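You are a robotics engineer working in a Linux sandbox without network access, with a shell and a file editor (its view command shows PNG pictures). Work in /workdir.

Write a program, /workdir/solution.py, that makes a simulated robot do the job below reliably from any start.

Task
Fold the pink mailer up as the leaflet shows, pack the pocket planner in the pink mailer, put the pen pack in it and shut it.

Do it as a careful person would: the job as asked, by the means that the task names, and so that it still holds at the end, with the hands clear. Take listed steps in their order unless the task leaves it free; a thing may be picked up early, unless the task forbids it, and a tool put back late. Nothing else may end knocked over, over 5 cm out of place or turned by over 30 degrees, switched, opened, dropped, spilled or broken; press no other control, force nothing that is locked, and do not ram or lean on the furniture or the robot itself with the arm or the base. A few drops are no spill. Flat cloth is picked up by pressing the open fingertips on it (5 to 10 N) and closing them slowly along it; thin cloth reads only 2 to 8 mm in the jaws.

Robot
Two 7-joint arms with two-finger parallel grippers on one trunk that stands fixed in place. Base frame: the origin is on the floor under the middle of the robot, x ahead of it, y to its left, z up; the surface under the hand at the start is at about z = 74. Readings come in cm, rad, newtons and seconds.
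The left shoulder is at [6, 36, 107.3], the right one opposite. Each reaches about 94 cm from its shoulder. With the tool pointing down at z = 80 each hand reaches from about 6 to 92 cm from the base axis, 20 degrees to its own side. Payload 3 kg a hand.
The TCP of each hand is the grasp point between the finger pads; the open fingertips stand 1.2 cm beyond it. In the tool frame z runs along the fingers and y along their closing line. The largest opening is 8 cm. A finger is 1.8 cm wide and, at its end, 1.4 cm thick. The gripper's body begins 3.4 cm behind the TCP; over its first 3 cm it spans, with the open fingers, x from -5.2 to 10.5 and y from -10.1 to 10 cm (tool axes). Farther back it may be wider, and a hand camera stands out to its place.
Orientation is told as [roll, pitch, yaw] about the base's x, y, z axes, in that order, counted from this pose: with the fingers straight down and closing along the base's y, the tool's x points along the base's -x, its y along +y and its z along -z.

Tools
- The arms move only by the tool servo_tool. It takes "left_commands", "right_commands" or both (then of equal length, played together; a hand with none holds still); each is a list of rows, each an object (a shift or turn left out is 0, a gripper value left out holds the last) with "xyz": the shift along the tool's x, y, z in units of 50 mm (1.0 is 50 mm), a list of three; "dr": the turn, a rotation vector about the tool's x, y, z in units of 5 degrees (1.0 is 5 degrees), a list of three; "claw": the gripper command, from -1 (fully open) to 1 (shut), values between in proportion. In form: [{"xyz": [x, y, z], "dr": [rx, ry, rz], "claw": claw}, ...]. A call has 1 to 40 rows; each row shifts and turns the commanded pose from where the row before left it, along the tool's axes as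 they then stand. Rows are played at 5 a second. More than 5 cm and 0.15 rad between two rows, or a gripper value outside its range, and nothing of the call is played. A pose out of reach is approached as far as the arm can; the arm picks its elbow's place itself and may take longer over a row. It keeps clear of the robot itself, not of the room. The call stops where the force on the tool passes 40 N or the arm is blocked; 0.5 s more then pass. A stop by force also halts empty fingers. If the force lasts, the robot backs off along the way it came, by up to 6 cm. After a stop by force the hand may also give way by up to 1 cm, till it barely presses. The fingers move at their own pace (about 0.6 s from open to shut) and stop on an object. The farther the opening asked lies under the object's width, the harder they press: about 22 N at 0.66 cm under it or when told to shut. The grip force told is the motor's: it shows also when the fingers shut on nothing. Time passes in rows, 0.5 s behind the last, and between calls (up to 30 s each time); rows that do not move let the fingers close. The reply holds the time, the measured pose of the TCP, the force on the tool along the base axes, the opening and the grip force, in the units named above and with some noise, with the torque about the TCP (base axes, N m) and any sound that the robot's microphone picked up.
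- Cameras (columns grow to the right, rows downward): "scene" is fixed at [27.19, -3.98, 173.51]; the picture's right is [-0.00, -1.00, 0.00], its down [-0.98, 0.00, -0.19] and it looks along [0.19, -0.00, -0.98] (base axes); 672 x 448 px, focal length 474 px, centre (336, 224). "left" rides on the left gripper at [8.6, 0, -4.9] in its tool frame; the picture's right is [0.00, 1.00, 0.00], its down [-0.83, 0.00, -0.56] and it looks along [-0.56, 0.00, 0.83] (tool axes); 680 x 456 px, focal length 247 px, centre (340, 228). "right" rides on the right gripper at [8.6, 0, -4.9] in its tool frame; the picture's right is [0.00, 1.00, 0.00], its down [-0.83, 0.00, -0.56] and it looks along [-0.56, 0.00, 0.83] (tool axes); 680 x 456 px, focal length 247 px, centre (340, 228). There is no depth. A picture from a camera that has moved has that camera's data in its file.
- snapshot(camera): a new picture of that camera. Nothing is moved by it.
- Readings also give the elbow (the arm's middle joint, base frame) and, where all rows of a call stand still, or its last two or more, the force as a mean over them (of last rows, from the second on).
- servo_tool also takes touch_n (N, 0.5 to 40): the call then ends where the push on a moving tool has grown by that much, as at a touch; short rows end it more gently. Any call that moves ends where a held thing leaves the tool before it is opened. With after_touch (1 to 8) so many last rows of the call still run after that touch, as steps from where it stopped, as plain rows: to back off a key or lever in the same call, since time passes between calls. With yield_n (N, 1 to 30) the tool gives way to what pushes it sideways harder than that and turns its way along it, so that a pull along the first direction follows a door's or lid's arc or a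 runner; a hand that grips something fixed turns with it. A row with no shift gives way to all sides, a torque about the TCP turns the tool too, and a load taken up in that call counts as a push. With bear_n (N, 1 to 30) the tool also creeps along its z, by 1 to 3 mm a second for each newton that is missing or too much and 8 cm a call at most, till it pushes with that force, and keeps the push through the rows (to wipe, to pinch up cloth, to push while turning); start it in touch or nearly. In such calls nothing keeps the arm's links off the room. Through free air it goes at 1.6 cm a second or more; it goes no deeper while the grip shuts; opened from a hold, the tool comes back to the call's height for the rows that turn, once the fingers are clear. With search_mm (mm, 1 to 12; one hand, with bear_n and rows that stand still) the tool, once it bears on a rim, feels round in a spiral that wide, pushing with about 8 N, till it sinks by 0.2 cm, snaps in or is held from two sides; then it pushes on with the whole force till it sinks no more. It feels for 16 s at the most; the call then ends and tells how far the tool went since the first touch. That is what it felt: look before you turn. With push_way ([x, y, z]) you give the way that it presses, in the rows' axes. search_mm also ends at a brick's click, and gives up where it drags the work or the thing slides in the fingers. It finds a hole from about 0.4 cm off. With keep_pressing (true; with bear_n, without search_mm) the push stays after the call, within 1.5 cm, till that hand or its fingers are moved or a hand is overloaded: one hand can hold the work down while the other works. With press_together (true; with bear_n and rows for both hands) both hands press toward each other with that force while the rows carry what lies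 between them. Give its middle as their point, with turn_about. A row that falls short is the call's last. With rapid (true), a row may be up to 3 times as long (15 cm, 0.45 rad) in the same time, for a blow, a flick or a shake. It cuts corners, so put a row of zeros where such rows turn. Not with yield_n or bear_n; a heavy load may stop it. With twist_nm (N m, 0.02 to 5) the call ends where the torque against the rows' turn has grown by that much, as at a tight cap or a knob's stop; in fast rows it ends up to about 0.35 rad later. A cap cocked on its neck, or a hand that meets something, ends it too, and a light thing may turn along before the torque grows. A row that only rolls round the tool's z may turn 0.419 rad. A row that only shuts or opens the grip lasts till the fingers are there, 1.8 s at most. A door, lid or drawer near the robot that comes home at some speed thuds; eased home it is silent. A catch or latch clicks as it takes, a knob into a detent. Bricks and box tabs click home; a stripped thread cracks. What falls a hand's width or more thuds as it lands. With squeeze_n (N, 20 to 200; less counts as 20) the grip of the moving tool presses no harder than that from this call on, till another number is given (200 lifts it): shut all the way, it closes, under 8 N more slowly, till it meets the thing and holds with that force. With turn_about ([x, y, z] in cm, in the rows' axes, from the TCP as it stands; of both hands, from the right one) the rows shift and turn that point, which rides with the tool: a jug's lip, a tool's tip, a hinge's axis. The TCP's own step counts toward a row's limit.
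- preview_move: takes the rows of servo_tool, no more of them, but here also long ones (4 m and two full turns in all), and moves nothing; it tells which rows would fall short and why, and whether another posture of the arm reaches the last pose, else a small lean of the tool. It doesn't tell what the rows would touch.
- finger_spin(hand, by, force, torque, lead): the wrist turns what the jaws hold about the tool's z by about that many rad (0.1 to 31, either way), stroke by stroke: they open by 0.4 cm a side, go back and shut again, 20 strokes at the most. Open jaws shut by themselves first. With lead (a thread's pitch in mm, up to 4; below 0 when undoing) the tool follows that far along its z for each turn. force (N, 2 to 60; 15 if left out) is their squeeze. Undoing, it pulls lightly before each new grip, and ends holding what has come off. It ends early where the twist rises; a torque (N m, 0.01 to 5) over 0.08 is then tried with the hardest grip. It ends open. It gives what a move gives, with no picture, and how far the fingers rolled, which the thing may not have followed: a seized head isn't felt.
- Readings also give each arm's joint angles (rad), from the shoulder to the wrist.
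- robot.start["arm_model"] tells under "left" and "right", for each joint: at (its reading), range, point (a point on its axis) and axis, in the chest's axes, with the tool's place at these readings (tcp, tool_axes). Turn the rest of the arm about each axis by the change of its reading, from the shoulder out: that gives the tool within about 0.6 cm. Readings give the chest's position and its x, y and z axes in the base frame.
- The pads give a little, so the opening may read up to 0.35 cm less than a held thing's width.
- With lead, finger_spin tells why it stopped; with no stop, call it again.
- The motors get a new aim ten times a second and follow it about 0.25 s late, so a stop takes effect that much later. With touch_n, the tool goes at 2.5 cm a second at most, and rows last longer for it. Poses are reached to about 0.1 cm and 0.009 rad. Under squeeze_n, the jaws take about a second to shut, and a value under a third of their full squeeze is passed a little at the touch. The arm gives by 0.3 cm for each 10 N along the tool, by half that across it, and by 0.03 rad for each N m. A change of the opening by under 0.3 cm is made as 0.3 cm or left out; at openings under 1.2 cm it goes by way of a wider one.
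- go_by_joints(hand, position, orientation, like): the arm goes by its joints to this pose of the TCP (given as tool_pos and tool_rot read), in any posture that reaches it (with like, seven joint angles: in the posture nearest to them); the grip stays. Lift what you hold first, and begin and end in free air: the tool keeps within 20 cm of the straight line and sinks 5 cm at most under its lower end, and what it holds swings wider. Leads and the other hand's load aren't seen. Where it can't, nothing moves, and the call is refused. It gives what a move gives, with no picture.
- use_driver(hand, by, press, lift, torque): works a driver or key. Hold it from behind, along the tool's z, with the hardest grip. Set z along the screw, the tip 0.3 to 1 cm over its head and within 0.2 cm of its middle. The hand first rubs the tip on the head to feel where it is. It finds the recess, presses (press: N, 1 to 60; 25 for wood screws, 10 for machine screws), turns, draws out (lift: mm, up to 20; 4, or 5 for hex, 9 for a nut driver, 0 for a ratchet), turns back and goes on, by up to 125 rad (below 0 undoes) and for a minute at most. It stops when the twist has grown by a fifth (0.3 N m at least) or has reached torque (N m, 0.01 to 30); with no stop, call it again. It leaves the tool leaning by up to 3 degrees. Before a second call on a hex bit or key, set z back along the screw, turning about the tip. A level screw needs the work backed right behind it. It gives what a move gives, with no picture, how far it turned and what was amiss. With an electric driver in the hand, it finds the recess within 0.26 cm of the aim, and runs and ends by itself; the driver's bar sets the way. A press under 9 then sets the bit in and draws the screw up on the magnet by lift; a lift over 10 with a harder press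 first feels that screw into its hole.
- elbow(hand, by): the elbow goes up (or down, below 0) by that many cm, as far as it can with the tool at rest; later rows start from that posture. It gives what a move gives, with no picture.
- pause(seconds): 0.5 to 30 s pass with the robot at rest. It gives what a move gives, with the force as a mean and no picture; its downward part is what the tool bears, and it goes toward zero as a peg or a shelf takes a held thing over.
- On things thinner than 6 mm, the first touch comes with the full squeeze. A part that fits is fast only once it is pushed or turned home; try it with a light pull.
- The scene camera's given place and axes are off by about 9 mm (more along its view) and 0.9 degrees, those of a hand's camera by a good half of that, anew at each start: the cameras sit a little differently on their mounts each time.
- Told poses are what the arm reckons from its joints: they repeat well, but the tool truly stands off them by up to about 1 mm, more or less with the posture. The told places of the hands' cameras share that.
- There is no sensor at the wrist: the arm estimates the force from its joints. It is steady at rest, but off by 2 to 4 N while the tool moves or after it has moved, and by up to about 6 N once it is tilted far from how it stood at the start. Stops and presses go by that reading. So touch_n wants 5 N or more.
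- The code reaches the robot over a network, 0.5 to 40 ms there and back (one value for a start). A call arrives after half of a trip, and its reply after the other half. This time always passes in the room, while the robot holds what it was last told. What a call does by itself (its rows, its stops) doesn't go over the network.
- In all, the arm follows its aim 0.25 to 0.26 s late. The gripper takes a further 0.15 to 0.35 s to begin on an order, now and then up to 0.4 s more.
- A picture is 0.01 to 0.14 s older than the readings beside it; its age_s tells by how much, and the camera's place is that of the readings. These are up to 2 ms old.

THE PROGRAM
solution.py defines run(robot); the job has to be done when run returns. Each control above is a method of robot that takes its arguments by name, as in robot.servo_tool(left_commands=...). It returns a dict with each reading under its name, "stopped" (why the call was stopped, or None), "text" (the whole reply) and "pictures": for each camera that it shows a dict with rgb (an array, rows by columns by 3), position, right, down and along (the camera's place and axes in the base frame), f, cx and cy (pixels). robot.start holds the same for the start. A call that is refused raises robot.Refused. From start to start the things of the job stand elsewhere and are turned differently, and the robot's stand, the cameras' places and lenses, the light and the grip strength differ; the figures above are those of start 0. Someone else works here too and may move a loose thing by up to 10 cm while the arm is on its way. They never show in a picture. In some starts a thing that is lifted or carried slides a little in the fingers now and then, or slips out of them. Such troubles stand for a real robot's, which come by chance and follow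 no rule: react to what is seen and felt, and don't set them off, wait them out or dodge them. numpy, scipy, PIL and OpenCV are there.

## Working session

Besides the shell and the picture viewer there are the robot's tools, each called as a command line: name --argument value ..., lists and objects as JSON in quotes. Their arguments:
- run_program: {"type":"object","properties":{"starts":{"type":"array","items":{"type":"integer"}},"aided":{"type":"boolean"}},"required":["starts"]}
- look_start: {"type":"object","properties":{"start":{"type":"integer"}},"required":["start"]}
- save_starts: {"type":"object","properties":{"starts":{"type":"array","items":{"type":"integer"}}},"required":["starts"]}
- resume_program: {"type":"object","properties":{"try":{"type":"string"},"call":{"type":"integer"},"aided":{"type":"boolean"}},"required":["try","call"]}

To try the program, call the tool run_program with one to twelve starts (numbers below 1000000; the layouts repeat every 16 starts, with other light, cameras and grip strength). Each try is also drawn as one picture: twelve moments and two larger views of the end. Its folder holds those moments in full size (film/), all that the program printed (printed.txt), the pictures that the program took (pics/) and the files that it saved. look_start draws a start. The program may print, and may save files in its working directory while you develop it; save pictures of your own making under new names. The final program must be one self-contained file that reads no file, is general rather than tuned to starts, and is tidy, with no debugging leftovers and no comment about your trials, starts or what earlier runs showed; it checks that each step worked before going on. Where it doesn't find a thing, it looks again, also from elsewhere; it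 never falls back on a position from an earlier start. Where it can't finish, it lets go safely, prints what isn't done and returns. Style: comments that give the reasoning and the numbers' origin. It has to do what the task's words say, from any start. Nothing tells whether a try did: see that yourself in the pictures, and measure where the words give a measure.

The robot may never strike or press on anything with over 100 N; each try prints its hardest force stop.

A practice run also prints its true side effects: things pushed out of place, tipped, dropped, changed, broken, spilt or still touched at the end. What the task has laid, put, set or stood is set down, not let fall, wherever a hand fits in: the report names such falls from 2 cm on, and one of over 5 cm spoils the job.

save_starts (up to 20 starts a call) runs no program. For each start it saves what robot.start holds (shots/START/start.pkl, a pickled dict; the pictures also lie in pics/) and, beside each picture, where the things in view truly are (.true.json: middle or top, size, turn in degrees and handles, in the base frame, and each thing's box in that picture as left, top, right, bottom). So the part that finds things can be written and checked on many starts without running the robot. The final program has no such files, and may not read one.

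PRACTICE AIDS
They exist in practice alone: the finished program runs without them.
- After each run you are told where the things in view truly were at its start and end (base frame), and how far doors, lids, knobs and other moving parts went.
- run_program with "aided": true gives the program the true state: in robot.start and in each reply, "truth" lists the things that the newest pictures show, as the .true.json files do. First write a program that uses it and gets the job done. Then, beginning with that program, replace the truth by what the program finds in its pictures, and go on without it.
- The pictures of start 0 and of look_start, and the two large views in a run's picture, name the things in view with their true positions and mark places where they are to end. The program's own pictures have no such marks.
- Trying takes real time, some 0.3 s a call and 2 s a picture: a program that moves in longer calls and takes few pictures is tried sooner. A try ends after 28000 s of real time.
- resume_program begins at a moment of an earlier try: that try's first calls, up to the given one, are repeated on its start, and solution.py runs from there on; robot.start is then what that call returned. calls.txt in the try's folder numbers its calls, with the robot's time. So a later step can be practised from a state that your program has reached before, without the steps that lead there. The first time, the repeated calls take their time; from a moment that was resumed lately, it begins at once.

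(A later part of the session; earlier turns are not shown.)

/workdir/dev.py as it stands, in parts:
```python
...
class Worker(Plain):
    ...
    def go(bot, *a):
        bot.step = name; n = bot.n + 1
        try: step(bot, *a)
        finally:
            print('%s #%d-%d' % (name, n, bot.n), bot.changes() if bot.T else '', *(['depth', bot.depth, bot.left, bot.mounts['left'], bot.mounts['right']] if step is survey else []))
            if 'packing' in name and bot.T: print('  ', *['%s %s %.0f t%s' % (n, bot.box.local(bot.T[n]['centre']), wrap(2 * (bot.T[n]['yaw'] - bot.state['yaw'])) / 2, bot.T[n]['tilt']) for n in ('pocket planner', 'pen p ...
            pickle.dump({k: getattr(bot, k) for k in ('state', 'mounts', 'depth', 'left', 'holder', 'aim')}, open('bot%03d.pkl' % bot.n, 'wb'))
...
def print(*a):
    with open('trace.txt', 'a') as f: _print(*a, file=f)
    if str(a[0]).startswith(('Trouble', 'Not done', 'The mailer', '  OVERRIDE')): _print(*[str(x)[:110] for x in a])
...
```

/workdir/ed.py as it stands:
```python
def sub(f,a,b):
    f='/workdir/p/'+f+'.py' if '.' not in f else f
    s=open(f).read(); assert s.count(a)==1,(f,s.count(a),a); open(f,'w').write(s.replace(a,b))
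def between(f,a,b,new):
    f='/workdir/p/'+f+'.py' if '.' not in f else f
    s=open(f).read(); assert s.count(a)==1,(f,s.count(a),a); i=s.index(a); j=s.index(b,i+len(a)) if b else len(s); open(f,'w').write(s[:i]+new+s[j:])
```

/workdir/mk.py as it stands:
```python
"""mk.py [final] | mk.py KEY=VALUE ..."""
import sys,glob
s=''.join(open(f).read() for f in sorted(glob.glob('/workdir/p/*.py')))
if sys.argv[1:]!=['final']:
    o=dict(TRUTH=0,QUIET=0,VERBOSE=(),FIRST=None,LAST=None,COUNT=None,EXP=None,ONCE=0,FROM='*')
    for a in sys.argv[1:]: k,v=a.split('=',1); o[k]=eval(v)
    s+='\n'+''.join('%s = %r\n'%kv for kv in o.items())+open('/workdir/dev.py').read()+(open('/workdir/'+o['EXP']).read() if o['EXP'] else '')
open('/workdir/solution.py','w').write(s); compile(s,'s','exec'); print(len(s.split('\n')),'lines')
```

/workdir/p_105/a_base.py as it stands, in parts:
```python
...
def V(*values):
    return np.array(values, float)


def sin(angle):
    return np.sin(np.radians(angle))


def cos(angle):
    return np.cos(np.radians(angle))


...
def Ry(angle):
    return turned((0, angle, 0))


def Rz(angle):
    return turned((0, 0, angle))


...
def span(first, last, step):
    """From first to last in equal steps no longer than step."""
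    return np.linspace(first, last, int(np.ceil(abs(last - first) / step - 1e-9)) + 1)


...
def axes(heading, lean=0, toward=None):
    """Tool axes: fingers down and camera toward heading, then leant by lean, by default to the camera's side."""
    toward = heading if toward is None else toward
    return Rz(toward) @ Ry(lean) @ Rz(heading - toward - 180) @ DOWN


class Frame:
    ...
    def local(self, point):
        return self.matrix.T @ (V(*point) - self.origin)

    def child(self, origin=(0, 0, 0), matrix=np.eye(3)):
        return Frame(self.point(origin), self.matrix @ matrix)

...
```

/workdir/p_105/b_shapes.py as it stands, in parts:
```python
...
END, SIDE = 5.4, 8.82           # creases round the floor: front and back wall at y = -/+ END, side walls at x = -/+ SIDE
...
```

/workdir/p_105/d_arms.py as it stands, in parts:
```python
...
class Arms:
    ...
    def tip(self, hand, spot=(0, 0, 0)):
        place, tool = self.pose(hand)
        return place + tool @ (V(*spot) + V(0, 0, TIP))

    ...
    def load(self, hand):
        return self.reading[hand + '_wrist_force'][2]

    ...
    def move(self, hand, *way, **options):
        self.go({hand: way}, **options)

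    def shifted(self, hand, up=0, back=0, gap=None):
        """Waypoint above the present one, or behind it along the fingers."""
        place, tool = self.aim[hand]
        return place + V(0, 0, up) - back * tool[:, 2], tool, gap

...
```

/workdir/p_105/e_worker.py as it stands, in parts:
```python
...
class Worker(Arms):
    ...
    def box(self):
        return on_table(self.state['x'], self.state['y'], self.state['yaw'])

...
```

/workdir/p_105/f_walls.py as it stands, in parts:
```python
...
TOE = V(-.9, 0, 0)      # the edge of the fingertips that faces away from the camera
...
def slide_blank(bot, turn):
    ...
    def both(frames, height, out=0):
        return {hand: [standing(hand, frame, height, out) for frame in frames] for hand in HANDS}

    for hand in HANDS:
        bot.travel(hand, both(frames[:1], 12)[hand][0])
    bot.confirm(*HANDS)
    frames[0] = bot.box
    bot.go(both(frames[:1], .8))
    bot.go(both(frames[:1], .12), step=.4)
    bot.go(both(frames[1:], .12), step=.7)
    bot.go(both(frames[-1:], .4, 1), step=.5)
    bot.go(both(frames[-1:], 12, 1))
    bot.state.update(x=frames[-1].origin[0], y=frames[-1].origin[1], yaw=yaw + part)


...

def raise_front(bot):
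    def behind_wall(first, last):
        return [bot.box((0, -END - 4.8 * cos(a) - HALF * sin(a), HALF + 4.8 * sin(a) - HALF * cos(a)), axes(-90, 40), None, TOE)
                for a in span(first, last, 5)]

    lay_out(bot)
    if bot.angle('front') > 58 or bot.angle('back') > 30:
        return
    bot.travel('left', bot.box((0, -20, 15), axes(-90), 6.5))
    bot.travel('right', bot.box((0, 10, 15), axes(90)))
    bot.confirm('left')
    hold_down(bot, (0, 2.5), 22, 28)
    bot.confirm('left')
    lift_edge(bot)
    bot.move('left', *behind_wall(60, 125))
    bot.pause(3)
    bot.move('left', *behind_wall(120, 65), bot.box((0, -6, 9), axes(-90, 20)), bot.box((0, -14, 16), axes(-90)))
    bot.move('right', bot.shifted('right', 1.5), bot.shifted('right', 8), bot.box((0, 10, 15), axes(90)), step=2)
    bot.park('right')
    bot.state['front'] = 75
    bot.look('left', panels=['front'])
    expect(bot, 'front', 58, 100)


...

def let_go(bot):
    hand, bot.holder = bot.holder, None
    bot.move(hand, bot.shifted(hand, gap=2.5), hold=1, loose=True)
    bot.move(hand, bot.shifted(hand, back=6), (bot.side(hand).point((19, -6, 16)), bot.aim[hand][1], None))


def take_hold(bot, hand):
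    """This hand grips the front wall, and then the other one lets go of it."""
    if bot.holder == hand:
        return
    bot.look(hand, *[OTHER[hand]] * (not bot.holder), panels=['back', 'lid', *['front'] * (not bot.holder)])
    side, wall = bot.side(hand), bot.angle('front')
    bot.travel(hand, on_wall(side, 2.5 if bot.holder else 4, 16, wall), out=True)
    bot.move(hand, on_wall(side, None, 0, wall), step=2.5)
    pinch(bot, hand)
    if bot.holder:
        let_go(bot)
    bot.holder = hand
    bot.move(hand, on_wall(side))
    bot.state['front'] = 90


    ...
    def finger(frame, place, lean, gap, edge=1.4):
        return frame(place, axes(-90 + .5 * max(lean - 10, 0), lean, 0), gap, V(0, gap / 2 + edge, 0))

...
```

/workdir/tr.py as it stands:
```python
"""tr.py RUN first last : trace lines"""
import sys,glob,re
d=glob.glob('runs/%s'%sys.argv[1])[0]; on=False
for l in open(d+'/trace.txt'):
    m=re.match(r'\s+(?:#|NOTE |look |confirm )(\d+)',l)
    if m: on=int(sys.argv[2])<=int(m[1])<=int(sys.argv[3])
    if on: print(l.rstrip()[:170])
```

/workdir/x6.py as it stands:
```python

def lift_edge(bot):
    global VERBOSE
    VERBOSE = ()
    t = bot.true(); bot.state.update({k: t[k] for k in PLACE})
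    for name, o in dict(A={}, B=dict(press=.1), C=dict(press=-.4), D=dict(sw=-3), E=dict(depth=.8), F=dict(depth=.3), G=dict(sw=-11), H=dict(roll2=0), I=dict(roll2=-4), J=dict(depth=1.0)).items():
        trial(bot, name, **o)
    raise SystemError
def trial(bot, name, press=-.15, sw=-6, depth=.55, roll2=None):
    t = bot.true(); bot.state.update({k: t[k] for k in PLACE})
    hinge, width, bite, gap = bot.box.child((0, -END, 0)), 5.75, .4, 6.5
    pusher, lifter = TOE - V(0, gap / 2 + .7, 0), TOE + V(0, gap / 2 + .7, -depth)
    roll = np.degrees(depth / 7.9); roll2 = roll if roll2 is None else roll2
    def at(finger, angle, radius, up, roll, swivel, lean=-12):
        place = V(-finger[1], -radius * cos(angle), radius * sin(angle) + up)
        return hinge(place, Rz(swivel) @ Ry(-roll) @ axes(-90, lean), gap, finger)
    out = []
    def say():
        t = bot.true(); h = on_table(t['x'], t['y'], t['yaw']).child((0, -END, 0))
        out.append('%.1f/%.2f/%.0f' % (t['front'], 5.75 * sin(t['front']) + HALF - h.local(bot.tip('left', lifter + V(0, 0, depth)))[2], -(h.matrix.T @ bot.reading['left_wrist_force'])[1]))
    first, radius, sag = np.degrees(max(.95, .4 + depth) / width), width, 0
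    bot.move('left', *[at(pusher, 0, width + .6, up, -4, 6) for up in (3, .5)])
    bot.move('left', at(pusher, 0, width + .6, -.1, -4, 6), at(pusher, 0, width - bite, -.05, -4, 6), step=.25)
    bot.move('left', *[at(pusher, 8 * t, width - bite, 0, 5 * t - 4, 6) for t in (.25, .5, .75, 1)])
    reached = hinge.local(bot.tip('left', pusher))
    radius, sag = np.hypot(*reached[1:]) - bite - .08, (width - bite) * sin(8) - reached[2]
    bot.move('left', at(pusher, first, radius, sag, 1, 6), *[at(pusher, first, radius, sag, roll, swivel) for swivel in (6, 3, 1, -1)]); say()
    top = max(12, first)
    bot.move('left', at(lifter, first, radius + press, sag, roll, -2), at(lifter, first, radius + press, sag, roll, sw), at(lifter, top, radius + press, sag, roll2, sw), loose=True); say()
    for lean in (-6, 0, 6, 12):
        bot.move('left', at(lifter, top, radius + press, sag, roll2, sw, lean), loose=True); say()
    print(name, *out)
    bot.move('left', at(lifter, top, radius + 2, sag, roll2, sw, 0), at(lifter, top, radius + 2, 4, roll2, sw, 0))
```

resume_program --try "105_start120" --call 31 --aided true

```text
start 120: the program ran to its end; ended at 244 s after 150 calls; force stops 0; side effects: order box is still touched; picture: runs/109_start120/film.png
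truly, at the start (base frame, cm): pink mailer middle [53.4, 9.0, 74.1], turned -74.0 degrees; pocket planner middle [50.3, -33.4, 75.2], turned -86.0 degrees; pink mailer inside top [53.8, 9.2, 74.3], turned -74.0 degrees; pen pack middle [60.1, -33.1, 75.2], turned -91.0 degrees; pink mailer back wall middle [61.5, 11.4, 74.1], turned to -0.0 degrees (shut 90.0, open 0.0); pink mailer left back ear middle [58.3, 21.8, 74.1], turned to 0.0 degrees (shut 90.0, open 0.0); pink mailer lid middle [69.3, 13.6, 74.1], turned to -0.0 degrees (shut 90.0, open 0.0); pink mailer left outer wall middle [50.2, 20.4, 74.1], turned to -0.0 degrees (shut 90.0, open 0.0); pink mailer left lid wing middle [66.6, 23.1, 74.1], turned to 0.0 degrees (shut 90.0, open 0.0); pink mailer left wall top middle [49.2, 23.5, 74.1], turned to 0.0 degrees (shut 90.0, open 0.0); pink mailer right back ear middle [64.3, 0.9, 74.1], turned to 0.0 degrees (shut 90.0, open 0.0); pink mailer left inner wall middle [48.4, 26.6, 74.1], turned to 0.0 degrees (shut 90.0, open 0.0); pink mailer front wall middle [45.4, 6.7, 74.1], turned to 0.0 degrees (shut 90.0, open 0.0); pink mailer left front ear middle [42.5, 17.2, 74.1], turned to -0.0 degrees (shut 90.0, open 0.0); pink mailer right lid wing middle [72.1, 4.2, 74.1], turned to 0.0 degrees (shut 90.0, open 0.0); pink mailer tuck flap middle [76.8, 15.8, 74.1], turned to -0.0 degrees (shut 90.0, open 0.0)
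truly, at the end (base frame, cm): pink mailer middle [56.3, 21.7, 74.1], turned -179.0 degrees; pink mailer inside top [56.3, 21.3, 74.3], turned -179.0 degrees; pen pack middle [60.1, -33.1, 75.2], turned -91.0 degrees; pink mailer back wall middle [56.5, 13.3, 74.2], turned to 0.1 degrees (shut 90.0, open 0.0); pink mailer front wall middle [56.2, 30.0, 74.1], turned to -0.0 degrees (shut 90.0, open 0.0); pink mailer left back ear middle [67.3, 13.7, 74.2], turned to 0.1 degrees (shut 90.0, open 0.0); pink mailer left outer wall middle [68.1, 21.9, 74.2], turned to 0.0 degrees (shut 90.0, open 0.0); pink mailer right back ear middle [45.6, 13.3, 74.2], turned to 0.1 degrees (shut 90.0, open 0.0); pink mailer right outer wall middle [44.5, 21.5, 74.2], turned to 0.0 degrees (shut 90.0, open 0.0); pink mailer left front ear middle [67.0, 30.1, 74.2], turned to 0.0 degrees (shut 90.0, open 0.0); pink mailer lid middle [56.6, 5.1, 74.2], turned to -0.1 degrees (shut 90.0, open 0.0); pink mailer right front ear middle [45.3, 29.7, 74.2], turned to 0.0 degrees (shut 90.0, open 0.0); pink mailer left wall top middle [71.4, 21.9, 74.2], turned to 0.1 degrees (shut 90.0, open 0.0); pink mailer right wall top middle [41.2, 21.4, 74.2], turned to 0.0 degrees (shut 90.0, open 0.0); pink mailer left lid wing middle [66.5, 5.3, 74.2], turned to 0.1 degrees (shut 90.0, open 0.0); pink mailer right lid wing middle [46.7, 4.9, 74.2], turned to 0.1 degrees (shut 90.0, open 0.0)
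truly, parts that move: pink mailer back wall turns from 90 (shut) to 0 (open) degrees: -0 at the start, -0 to 0.1 on the way, 0.1 at the end; pink mailer left back ear turns from 90 (shut) to 0 (open) degrees: 0 at the start, 0 to 0.1 on the way, 0.1 at the end; pink mailer lid turns from 90 (shut) to 0 (open) degrees: -0 at the start, -0.1 to -0 on the way, -0.1 at the end; pink mailer left outer wall turns from 90 (shut) to 0 (open) degrees: -0 at the start, -0 to -0 on the way, 0 at the end; pink mailer left lid wing turns from 90 (shut) to 0 (open) degrees: 0 at the start, 0 to 0.1 on the way, 0.1 at the end; pink mailer left wall top turns from 90 (shut) to 0 (open) degrees: 0 at the start, 0 to 0.2 on the way, 0.1 at the end; pink mailer right back ear turns from 90 (shut) to 0 (open) degrees: 0 at the start, 0 to 0.1 on the way, 0.1 at the end; pink mailer left inner wall turns from 90 (shut) to 0 (open) degrees: 0 at the start, 0 to 0 on the way, -0 at the end
```

```bash
cd /workdir; tail -14 runs/109_start120/trace.txt | cut -c1-150
```

```text
   #78 L[-0.0 -20.2 15.0] F[0 -1 -0] g6.45 R[-0.1 2.5 0.7] F[5 4 20] g6.00 M[0.1 -0.1 0.1] -1 t0 
   #79 L[-0.0 -20.2 15.1] F[0 -1 -0] g6.45 R[-0.1 2.5 0.7] F[6 5 24] g6.00 M[0.1 -0.2 0.1] -1 t0 
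   #80 L[-0.0 -20.2 15.1] F[0 -1 -0] g6.45 R[-0.1 2.5 0.7] F[7 6 25] g6.00 M[0.1 -0.2 0.1] -1 t0 
A 9.6/0.73/16 11.6/0.72/12 11.8/0.72/10 7.6/0.28/11 7.5/0.25/12 8.5/0.25/13
B 9.9/0.76/13 11.8/0.75/6 11.3/0.71/7 9.6/0.44/7 9.5/0.44/8 9.9/0.39/9
C 9.2/0.74/12 10.4/0.73/13 10.5/0.72/12 7.1/0.28/10 7.0/0.26/13 7.0/0.24/11
D 9.5/0.80/12 11.2/0.76/9 7.0/0.36/9 7.0/0.31/7 7.2/0.33/10 7.2/0.29/11
E 11.0/1.01/14 10.7/0.99/8 10.9/0.98/8 10.1/0.95/8 10.6/0.93/9 11.8/0.92/9
F 8.0/0.39/10 10.0/0.39/6 10.0/0.38/8 9.9/0.35/7 9.5/0.31/10 10.1/0.28/10
G 8.4/0.69/10 10.8/0.70/8 11.0/0.69/8 10.6/0.65/7 10.1/0.65/9 10.1/0.60/9
H 8.6/0.67/9 10.7/0.69/5 10.2/0.67/7 8.1/0.45/7 8.2/0.40/7 8.7/0.38/9
I 9.2/0.68/8 11.1/0.68/6 10.5/0.62/7 10.1/0.56/5 10.4/0.49/8 11.4/0.43/6
J -0.0/-0.27/2 -0.0/-0.27/0 -0.0/-0.22/1 -0.0/-0.27/1 -0.0/-0.28/1 -0.0/-0.29/-0
raising the front wall #32-181 
```

```bash
cd /workdir; for s in 121 127; do echo == $s; grep -B5 -A2 "STOP.*row 29" runs/105_start$s/trace.txt | cut -c1-170; done; for s in 121 123 125 124 128; do echo == $s; awk '/^raising the back wall/{on=1;n=0;next} on{n++; if(n<=10)print} /^creasing the walls/{exit}' runs/105_start$s/trace.txt | tail -6| cut -c1-150; done
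```

```text
== 121
   #51 L[-4.4 1.6 24.9] F[-1 1 -0] g8.00 R[51.6 9.0 30.0] F[0 1 -2] g7.98 M[0.1 -0.3 0.2] 2 t0 
   #54 L[-14.6 -7.2 12.0] F[-1 0 0] g0.00 R[51.7 7.8 30.0] F[0 1 -1] g7.98 M[0.0 -0.1 0.2] 1 t0 
   #57 L[-14.6 -7.2 12.0] F[-1 1 0] g0.00 R[8.9 22.8 12.3] F[1 -2 -1] g0.00 M[0.0 -0.1 0.2] 1 t0 
   #60 L[-14.6 -7.2 0.8] F[-1 0 0] g0.00 R[8.9 22.7 1.1] F[0 -1 -1] g0.00 M[0.0 0.1 0.2] 0 t0 
   #61 L[-14.6 -7.3 0.2] F[-1 1 -0] g0.00 R[8.9 22.8 0.4] F[1 -1 -1] g0.00 M[0.0 0.1 0.2] 0 t0 
  NOTE 62 STOP stopped in row 29 (left hand): the force on the tool passed its limit at 40 N (the reading
   #62 L[-18.7 6.2 0.1] F[-4 -2 6] g0.78 R[19.1 12.1 0.3] F[4 -2 5] g0.00 M[-1.4 2.1 0.2] -37 t0 
raising the front wall #31-62 
== 127
finding the things #1-31  depth 89.5 18.0 [-0.16  0.13  0.12 -0.08 -0.3  -0.46] [ 0.44 -0.45  0.51 -0.08  0.26  0.3 ]
   #37 L[8.8 22.7 12.0] F[0 1 0] g0.00 R[-26.2 1.4 30.0] F[-1 1 0] g7.99 M[-0.0 0.1 0.1] -0 t0 
   #39 L[8.8 22.7 12.0] F[0 -0 -0] g0.00 R[-14.6 -7.2 12.0] F[-0 0 0] g0.00 M[-0.0 0.1 0.1] -0 t0 
   #42 L[8.8 22.7 0.8] F[-1 1 -0] g0.00 R[-14.6 -7.2 0.8] F[-1 1 -1] g0.00 M[-0.1 0.0 0.1] -0 t0 
   #43 L[8.9 22.8 0.1] F[-1 0 1] g0.00 R[-14.6 -7.2 0.1] F[-0 1 1] g0.00 M[-0.1 0.0 0.1] -0 t0 
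  NOTE 44 STOP stopped in row 29 (right hand): the force on the tool passed its limit at 40 N (the readin
   #44 L[26.4 29.7 0.2] F[-1 1 -2] g0.00 R[2.7 -0.1 0.2] F[-0 1 0] g0.00 M[4.8 2.2 0.1] 3 t0 
raising the front wall #32-44 
== 121
   #150 L[5.0 -5.5 2.8] F[-1 -3 2] g0.27 R[-18.5 -0.1 0.4] F[-5 8 21] g6.99 M[0.0 -0.0 0.2] -0 t0 
   #151 L[5.0 -5.5 2.8] F[-0 -3 1] g0.27 R[-18.5 -0.1 0.4] F[-5 9 23] g6.99 M[0.0 -0.0 0.2] -0 t0 
   #152 L[5.1 -5.6 2.7] F[1 -4 -1] g2.49 R[-18.5 -0.1 0.4] F[-4 8 23] g6.99 M[0.0 0.1 0.2] -0 t0 F=73
  NOTE 153 STOP stopped in row 5 (right hand): the force on the tool passed its limit at 40 N (the reading
   #153 L[9.9 -5.5 10.1] F[2 -0 1] g2.45 R[-18.4 -0.0 0.6] F[-1 1 -1] g6.99 M[0.1 0.4 0.2] 1 t0 F=38
creasing the walls #146-153 
== 123
   #161 L[5.1 -5.5 2.8] F[1 -4 4] g0.26 R[-18.5 0.0 0.4] F[-3 7 26] g7.02 M[-0.0 -0.1 0.2] -0 t0 
   #162 L[5.1 -5.5 2.8] F[1 -4 3] g0.26 R[-18.5 0.0 0.4] F[-4 8 29] g7.02 M[-0.0 -0.1 0.2] -0 t0 
   #163 L[5.1 -5.5 2.7] F[2 -4 0] g2.48 R[-18.5 0.0 0.4] F[-4 8 28] g7.02 M[-0.0 -0.0 0.2] -0 t0 F=75
  NOTE 164 STOP stopped in row 5 (right hand): the force on the tool passed its limit at 40 N (the reading
   #164 L[9.2 -5.7 9.9] F[3 -1 1] g2.46 R[-18.1 0.1 0.6] F[1 0 2] g7.00 M[-0.1 0.1 0.2] -0 t0 F=38
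creasing the walls #157-164 
== 125
   #124 L[5.2 -5.6 2.7] F[0 -3 2] g0.25 R[-18.5 0.1 0.4] F[-3 6 22] g7.00 M[0.2 -0.2 0.2] -0 t0 
   #125 L[5.2 -5.6 2.7] F[0 -3 1] g0.25 R[-18.5 0.1 0.4] F[-3 7 25] g7.00 M[0.2 -0.2 0.2] -0 t0 
   #126 L[5.2 -5.6 2.7] F[0 -3 0] g2.49 R[-18.5 0.0 0.4] F[-3 7 24] g7.00 M[0.2 -0.2 0.3] -0 t1 F=75
  NOTE 127 STOP stopped in row 5 (right hand): the force on the tool passed its limit at 40 N (the reading
   #127 L[9.6 -5.6 10.0] F[1 1 1] g2.46 R[-18.3 0.1 0.4] F[1 2 5] g7.00 M[0.2 0.0 0.2] 1 t0 F=38
creasing the walls #120-127 
== 124
   #180 L[5.0 -5.5 2.7] F[2 -1 2] g0.25 R[-18.5 -0.0 0.4] F[-5 9 27] g6.97 M[0.0 -0.1 0.2] -0 t0 
   #181 L[5.0 -5.5 2.7] F[2 -1 1] g2.49 R[-18.5 -0.0 0.4] F[-5 9 27] g6.97 M[0.0 -0.1 0.2] -0 t0 F=75
   #182 L[18.6 -6.0 14.8] F[1 1 1] g2.46 R[-18.4 -0.1 0.4] F[-3 8 26] g6.97 M[0.1 0.1 0.2] 1 t0 
   #184 L[14.0 3.9 27.0] F[1 -0 1] g5.96 R[-18.4 -0.1 0.4] F[-3 7 26] g6.97 M[0.1 0.1 0.2] 1 t0 F=38
   #186 L[-2.6 17.6 7.6] F[-1 1 2] g5.96 R[-18.4 -0.1 0.4] F[-4 8 27] g6.97 M[0.1 0.1 0.2] 1 t0 
   #187 L[-2.5 2.0 3.4] F[-0 7 23] g5.94 R[-18.4 -0.1 0.4] F[-2 5 25] g6.97 M[0.1 0.1 0.1] 1 t0 B=142 b-=-8 b+=-8
== 128
   #138 L[4.8 -5.5 2.7] F[-0 -3 -0] g0.26 R[-18.5 -0.0 0.4] F[-1 8 24] g7.00 M[-0.2 -0.1 0.2] -0 t0 
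   #139 L[4.7 -5.5 2.6] F[-0 -3 -1] g2.48 R[-18.5 -0.0 0.4] F[-1 8 24] g7.00 M[-0.2 -0.1 0.2] -0 t0 F=75
   #140 L[18.6 -5.9 14.9] F[1 -1 -1] g2.48 R[-18.4 -0.1 0.4] F[-2 6 24] g6.96 M[-0.1 0.1 0.2] 1 t0 
   #143 L[14.0 4.0 27.1] F[1 -2 -0] g5.97 R[-18.4 -0.1 0.4] F[-1 5 23] g7.00 M[-0.1 0.1 0.2] 1 t0 F=39
   #145 L[-2.5 18.5 7.6] F[1 -1 -0] g5.97 R[-18.4 -0.1 0.4] F[-1 6 24] g7.00 M[-0.1 0.1 0.2] 1 t0 
   #146 L[-2.4 2.1 3.4] F[4 7 20] g5.94 R[-18.4 -0.1 0.4] F[-1 4 22] g7.00 M[-0.1 0.1 0.1] 1 t0 B=142 b-=-8 b+=-8
```

```bash
cd /workdir; python tr.py 105_start127 44 66 | cut -c1-150; sed -n 40,48p runs/105_start127/calls.txt | cut -c1-200; ls runs/105_start127/pics | sed -n 1,200p | grep -E "^04[3-5]"; python tr.py 105_start121 62 72 | cut -c1-150
```

```text
  NOTE 44 STOP stopped in row 29 (right hand): the force on the tool passed its limit at 40 N (the readin
   #44 L[26.4 29.7 0.2] F[-1 1 -2] g0.00 R[2.7 -0.1 0.2] F[-0 1 0] g0.00 M[4.8 2.2 0.1] 3 t0
raising the front wall #32-44
Trouble while raising the front wall: stopped in row 29 (right hand): the force on the tool passed its limit at 40 N (the readings are from after the 
   #45 L[26.4 29.7 0.2] F[-1 1 -2] g2.00 R[2.7 -0.1 0.2] F[-1 1 -0] g0.00 M[4.8 2.2 0.1] 3 t0
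   #46 L[26.4 29.8 7.1] F[-1 1 -1] g2.00 R[2.7 -0.1 0.2] F[0 2 0] g0.00 M[4.8 2.2 0.1] 4 t0
   #47 L[26.4 29.7 25.0] F[-1 1 -1] g2.00 R[2.7 -0.1 0.2] F[0 1 0] g0.00 M[4.9 2.1 0.2] 4 t0
   #48 L[26.4 29.7 25.0] F[-1 1 -1] g2.00 R[2.7 -0.1 0.2] F[-0 1 0] g2.00 M[4.9 2.1 0.1] 4 t0
   #49 L[26.4 29.7 25.0] F[-1 1 -0] g2.00 R[2.7 -0.1 7.1] F[-1 1 -2] g2.00 M[4.9 2.1 0.1] 4 t0
   #50 L[26.4 29.7 25.0] F[0 1 -0] g2.00 R[2.6 -0.2 25.0] F[-0 -0 -1] g2.00 M[4.9 2.1 0.1] 4 t0
   #52 L[26.4 29.7 25.0] F[0 1 -0] g2.00 R[-26.3 1.4 30.0] F[-1 0 -1] g7.95 M[4.9 2.1 0.1] 4 t0
   #54 L[5.1 5.7 24.9] F[-1 1 -1] g7.99 R[-26.3 1.4 30.0] F[-0 0 -0] g7.95 M[4.9 2.1 0.1] 4 t0
   #57 L[8.9 22.7 12.0] F[-1 2 -0] g0.00 R[-31.2 1.1 30.0] F[0 -0 -0] g7.95 M[-0.0 0.1 0.1] 0 t0
   #59 L[8.9 22.7 12.0] F[-0 1 1] g0.00 R[-14.6 -7.2 12.0] F[-1 0 -0] g0.00 M[-0.0 0.1 0.1] 0 t0
   #62 L[8.9 22.7 0.8] F[0 1 0] g0.00 R[-14.6 -7.2 0.8] F[-0 0 2] g0.00 M[-0.1 -0.0 0.1] 0 t0
   #63 L[8.8 22.7 0.2] F[-1 1 0] g0.00 R[-14.6 -7.2 0.2] F[1 1 1] g0.00 M[-0.1 -0.0 0.1] 0 t0
   #64 L[20.6 29.9 0.1] F[-0 2 -1] g0.00 R[6.0 -5.1 0.2] F[-1 1 -1] g0.00 M[4.5 1.5 0.2] 5 t0
   #65 L[21.3 31.2 0.4] F[-1 1 -1] g0.00 R[5.3 -6.2 0.4] F[1 1 1] g0.00 M[4.5 1.5 0.2] 5 t0
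   #66 L[21.3 31.1 12.1] F[-0 1 -2] g0.00 R[5.2 -6.3 12.0] F[0 -0 -0] g0.00 M[4.5 1.5 0.2] 5 t0
40 53.6 s snapshot
41 53.7 s snapshot
42 55.1 s servo_tool
43 56.0 s servo_tool
44 62.2 s servo_tool
45 63.5 s servo_tool
46 65.0 s servo_tool
47 67.2 s servo_tool
48 68.5 s servo_tool
  NOTE 62 STOP stopped in row 29 (left hand): the force on the tool passed its limit at 40 N (the reading
   #62 L[-18.7 6.2 0.1] F[-4 -2 6] g0.78 R[19.1 12.1 0.3] F[4 -2 5] g0.00 M[-1.4 2.1 0.2] -37 t0
raising the front wall #31-62
Trouble while raising the front wall: stopped in row 29 (left hand): the force on the tool passed its limit at 40 N (the readings are from after the s
   #63 L[-18.6 6.3 0.1] F[-1 0 -0] g2.79 R[19.0 12.2 0.3] F[1 -1 -2] g0.00 M[-1.0 2.5 0.2] -38 t0
   #64 L[-18.6 6.2 7.1] F[-0 1 -0] g2.79 R[19.0 12.2 0.3] F[1 -1 -2] g0.00 M[-1.0 2.5 0.2] -38 t0
   #65 L[-18.7 6.3 25.0] F[-1 1 -0] g2.79 R[19.0 12.2 0.3] F[1 -1 -2] g0.00 M[-1.1 2.6 0.2] -38 t0
   #66 L[-18.7 6.3 25.0] F[-1 0 0] g2.79 R[19.0 12.2 0.3] F[1 -1 -3] g1.99 M[-1.0 2.6 0.2] -38 t0
   #67 L[-18.6 6.3 25.0] F[-0 0 -0] g2.79 R[19.0 12.3 7.3] F[1 -0 -3] g1.99 M[-1.0 2.6 0.2] -38 t0
   #68 L[-18.6 6.3 25.0] F[-2 1 -0] g2.79 R[18.9 12.2 25.0] F[1 -1 -2] g1.99 M[-1.0 2.6 0.2] -38 t0
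   #71 L[-18.6 6.3 25.0] F[-1 -0 -0] g2.79 R[51.8 7.7 30.0] F[-1 0 -1] g8.00 M[-1.0 2.6 0.2] -38 t0
```

```bash
cd /workdir; cat > t17.py <<'E'
import sys,glob,re,numpy as np
for d in sorted(glob.glob('runs/%s'%sys.argv[1])):
    L=[]
    for l in open(d+'/trace.txt'):
        if l.startswith('raising the back'): break
        m=re.match(r'\s+#(\d+) L\[(.*?)\] F\[(.*?)\] g(\S+) R\[(.*?)\] F\[(.*?)\] g(\S+) M\[(.*?)\] (\S+)',l)
        if m: L.append([np.array(x.split(),float) for x in m.groups()])
    out=[]
    for a,b in zip(L,L[1:]):
        if max(a[1][2],a[4][2])<.6 and max(b[1][2],b[4][2])<.6 and np.linalg.norm(a[1]-b[1])+np.linalg.norm(a[4]-b[4])>4 and a[3]<.1:
            t=np.radians(b[8][0]); R=np.array([[np.cos(t),-np.sin(t)],[np.sin(t),np.cos(t)]])
            e=[np.linalg.norm(R@a[k][:2]+b[7][:2]-b[k][:2]) for k in (1,4)]
            out.append('%d: %.1f %.1f (z %.1f %.1f, %.0fcm)'%(b[0][0],*e,b[1][2],b[4][2],max(np.linalg.norm(a[k]-b[k]) for k in (1,4))))
    print(d[5:],' | '.join(out))
E
python t17.py '105_*'; python t17.py '10[789]_*'
```

```text
105_start120 43: 0.3 0.9 (z 0.2 0.1, 18cm) | 61: 2.0 3.7 (z 0.1 0.3, 21cm) | 62: 18.1 17.2 (z 0.1 0.3, 5cm) | 78: 0.6 1.7 (z 0.1 0.2, 4cm)
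105_start121 43: 0.7 0.3 (z 0.1 0.1, 20cm) | 44: 16.3 19.2 (z 0.1 0.1, 8cm) | 62: 1.7 2.9 (z 0.1 0.3, 15cm) | 84: 0.5 1.7 (z 0.2 0.1, 15cm)
105_start122 49: 0.3 1.4 (z 0.1 0.2, 25cm) | 50: 12.8 23.3 (z 0.1 0.2, 3cm)
105_start123 45: 0.5 0.8 (z 0.1 0.2, 22cm) | 46: 8.9 21.8 (z 0.2 0.2, 4cm) | 64: 0.4 1.1 (z 0.2 0.2, 19cm) | 65: 18.8 15.6 (z 0.1 0.1, 14cm)
105_start124 45: 2.0 0.4 (z 0.1 0.1, 23cm) | 46: 5.1 22.6 (z 0.1 0.1, 7cm) | 64: 2.6 1.9 (z 0.1 0.3, 21cm) | 65: 17.4 18.6 (z 0.2 0.3, 4cm) | 82: 1.6 0.4 (z 0.1 0.1, 3cm)
105_start125 45: 1.5 16.7 (z 0.1 0.3, 11cm) | 61: 0.7 0.8 (z 0.1 0.1, 6cm)
105_start126 49: 0.4 0.8 (z 0.2 0.2, 24cm) | 50: 5.0 23.0 (z 0.2 0.1, 6cm) | 69: 0.2 1.4 (z 0.1 0.1, 21cm) | 70: 18.7 19.7 (z 0.1 0.2, 12cm)
105_start127 44: 14.5 13.4 (z 0.2 0.2, 19cm) | 64: 10.6 15.5 (z 0.1 0.2, 21cm) | 82: 15.4 3.8 (z 0.2 0.2, 21cm) | 83: 13.4 12.1 (z 0.1 0.2, 21cm) | 84: 3.9 11.1 (z 0.1 0.2, 3cm) | 101: 4.5 3.0 (z 0.1 0.2, 21cm) | 102: 17.4 3.3 (z 0.2 0.2, 12cm) | 120: 0.6 0.3 (z 0.2 0.2, 10cm)
105_start128 43: 0.4 1.3 (z 0.1 0.1, 19cm)
105_start131 43: 0.1 1.4 (z 0.1 0.1, 20cm) | 61: 0.4 2.3 (z 0.1 0.2, 21cm) | 62: 19.1 19.3 (z 0.1 0.1, 11cm)
107_start120 43: 0.4 0.9 (z 0.1 0.1, 18cm) | 61: 0.5 2.5 (z 0.2 0.1, 21cm) | 62: 18.5 19.3 (z 0.0 0.2, 5cm)
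108_start120 43: 2.5 0.4 (z 0.1 0.1, 18cm) | 61: 1.4 1.7 (z 0.2 0.2, 21cm) | 62: 18.1 19.4 (z 0.1 0.1, 4cm)
109_start120 43: 0.4 0.9 (z 0.1 0.1, 18cm) | 61: 0.5 2.8 (z 0.1 0.2, 22cm) | 62: 18.3 19.0 (z 0.2 0.2, 5cm)
```

```bash
cd /workdir; python - <<'E'
from ed import *
sub('f_walls',"""    bot.go(both(frames[:1], .12), step=.4)
    bot.go(both(frames[1:], .12), step=.7)
""","""    bot.go(both(frames[:1], 0), step=.4)    # the tips graze the table: a millimetre higher, they can ride over the board
    bot.go(both(frames[1:], 0), step=.7)
""")
between('f_walls','def lift_edge','def raise_front','''def lift_edge(bot):
    """Gets a finger under the front wall. One finger presses against the cut edge, which is all that friction needs to
    raise it by a centimetre. The hand then swivels, so that the other finger, which stands lower, takes the edge on.
    A finger's side holds the edge only at its very tip or above its bevel, .9 up."""
    hinge, width, bite, gap, lower = bot.box.child((0, -END, 0)), 5.75, .4, 6.5, .8
    pusher, lifter = TOE - V(0, gap / 2 + .7, 0), TOE + V(0, gap / 2 + .7, -lower)

    def at(finger, angle, radius, up, roll, swivel, lean=-12):
        place = V(-finger[1], -radius * cos(angle), radius * sin(angle) + up)
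        return hinge(place, Rz(swivel) @ Ry(-roll) @ axes(-90, lean), gap, finger)

    first, radius, sag, roll = np.degrees(1.08 / width), width, 0, np.degrees(lower / (gap + 1.4))
    if bot.angle('front') > first + 2:      # it stands high enough already
        bot.move('left', *[at(lifter, first, width + 2, up, roll, -2) for up in (5, 0)])
    else:
        bot.move('left', *[at(pusher, 0, width + .6, up, -4, 6) for up in (3, .5)])
        bot.move('left', at(pusher, 0, width + .6, -.1, -4, 6), at(pusher, 0, width - bite, -.05, -4, 6), step=.25)
        bot.move('left', *[at(pusher, 8 * t, width - bite, 0, 5 * t - 4, 6) for t in (.25, .5, .75, 1)])
        # Where the finger has come to tells the edge's true radius, and how far the arm sags under its load.
        reached = hinge.local(bot.tip('left', pusher))
        radius, sag = np.hypot(*reached[1:]) - bite - .08, (width - bite) * sin(8) - reached[2]
        bot.move('left', *[at(pusher, first, radius, sag, *key) for key in ((1, 6), (roll, 6), (roll, 3), (roll, 1), (roll, -1))])
    way = []
    for angle in span(first, 55, 2.5):
        fade = np.interp(angle, (30, 50), (1, 0))
        way.append(at(lifter, angle, radius + np.interp(angle, (25, 45), (-.15, .15)), sag * fade, roll * fade,
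                      np.interp(angle, (first, first + 6), (-2, -9)) * fade, np.interp(angle, (20, 55), (-12, 40))))
    bot.move('left', *way, turn=5.2)


''')
sub('f_walls',"def let_go(bot):","def let_go(bot, gap=2.5):")
sub('f_walls',"bot.move(hand, bot.shifted(hand, gap=2.5), hold=1, loose=True)","bot.move(hand, bot.shifted(hand, gap=gap), hold=2, loose=True)")
sub('f_walls',"""    if bot.holder:
        let_go(bot)
    # At first""","""    if bot.holder:
        let_go(bot, 8)      # so wide that the wall comes to rest on the finger, and doesn't snap off it
    # At first""")
E
grep -n "def between" -A8 ed.py; python mk.py TRUTH=2 QUIET=0 "VERBOSE=('',)" LAST=4
```

```text
4:def between(f,a,b,new):
5-    f='/workdir/p/'+f+'.py' if '.' not in f else f
6-    s=open(f).read(); assert s.count(a)==1,(f,s.count(a),a); i=s.index(a); j=s.index(b,i+len(a)) if b else len(s); open(f,'w').write(s[:i]+new+s[j:])
1581 lines
```

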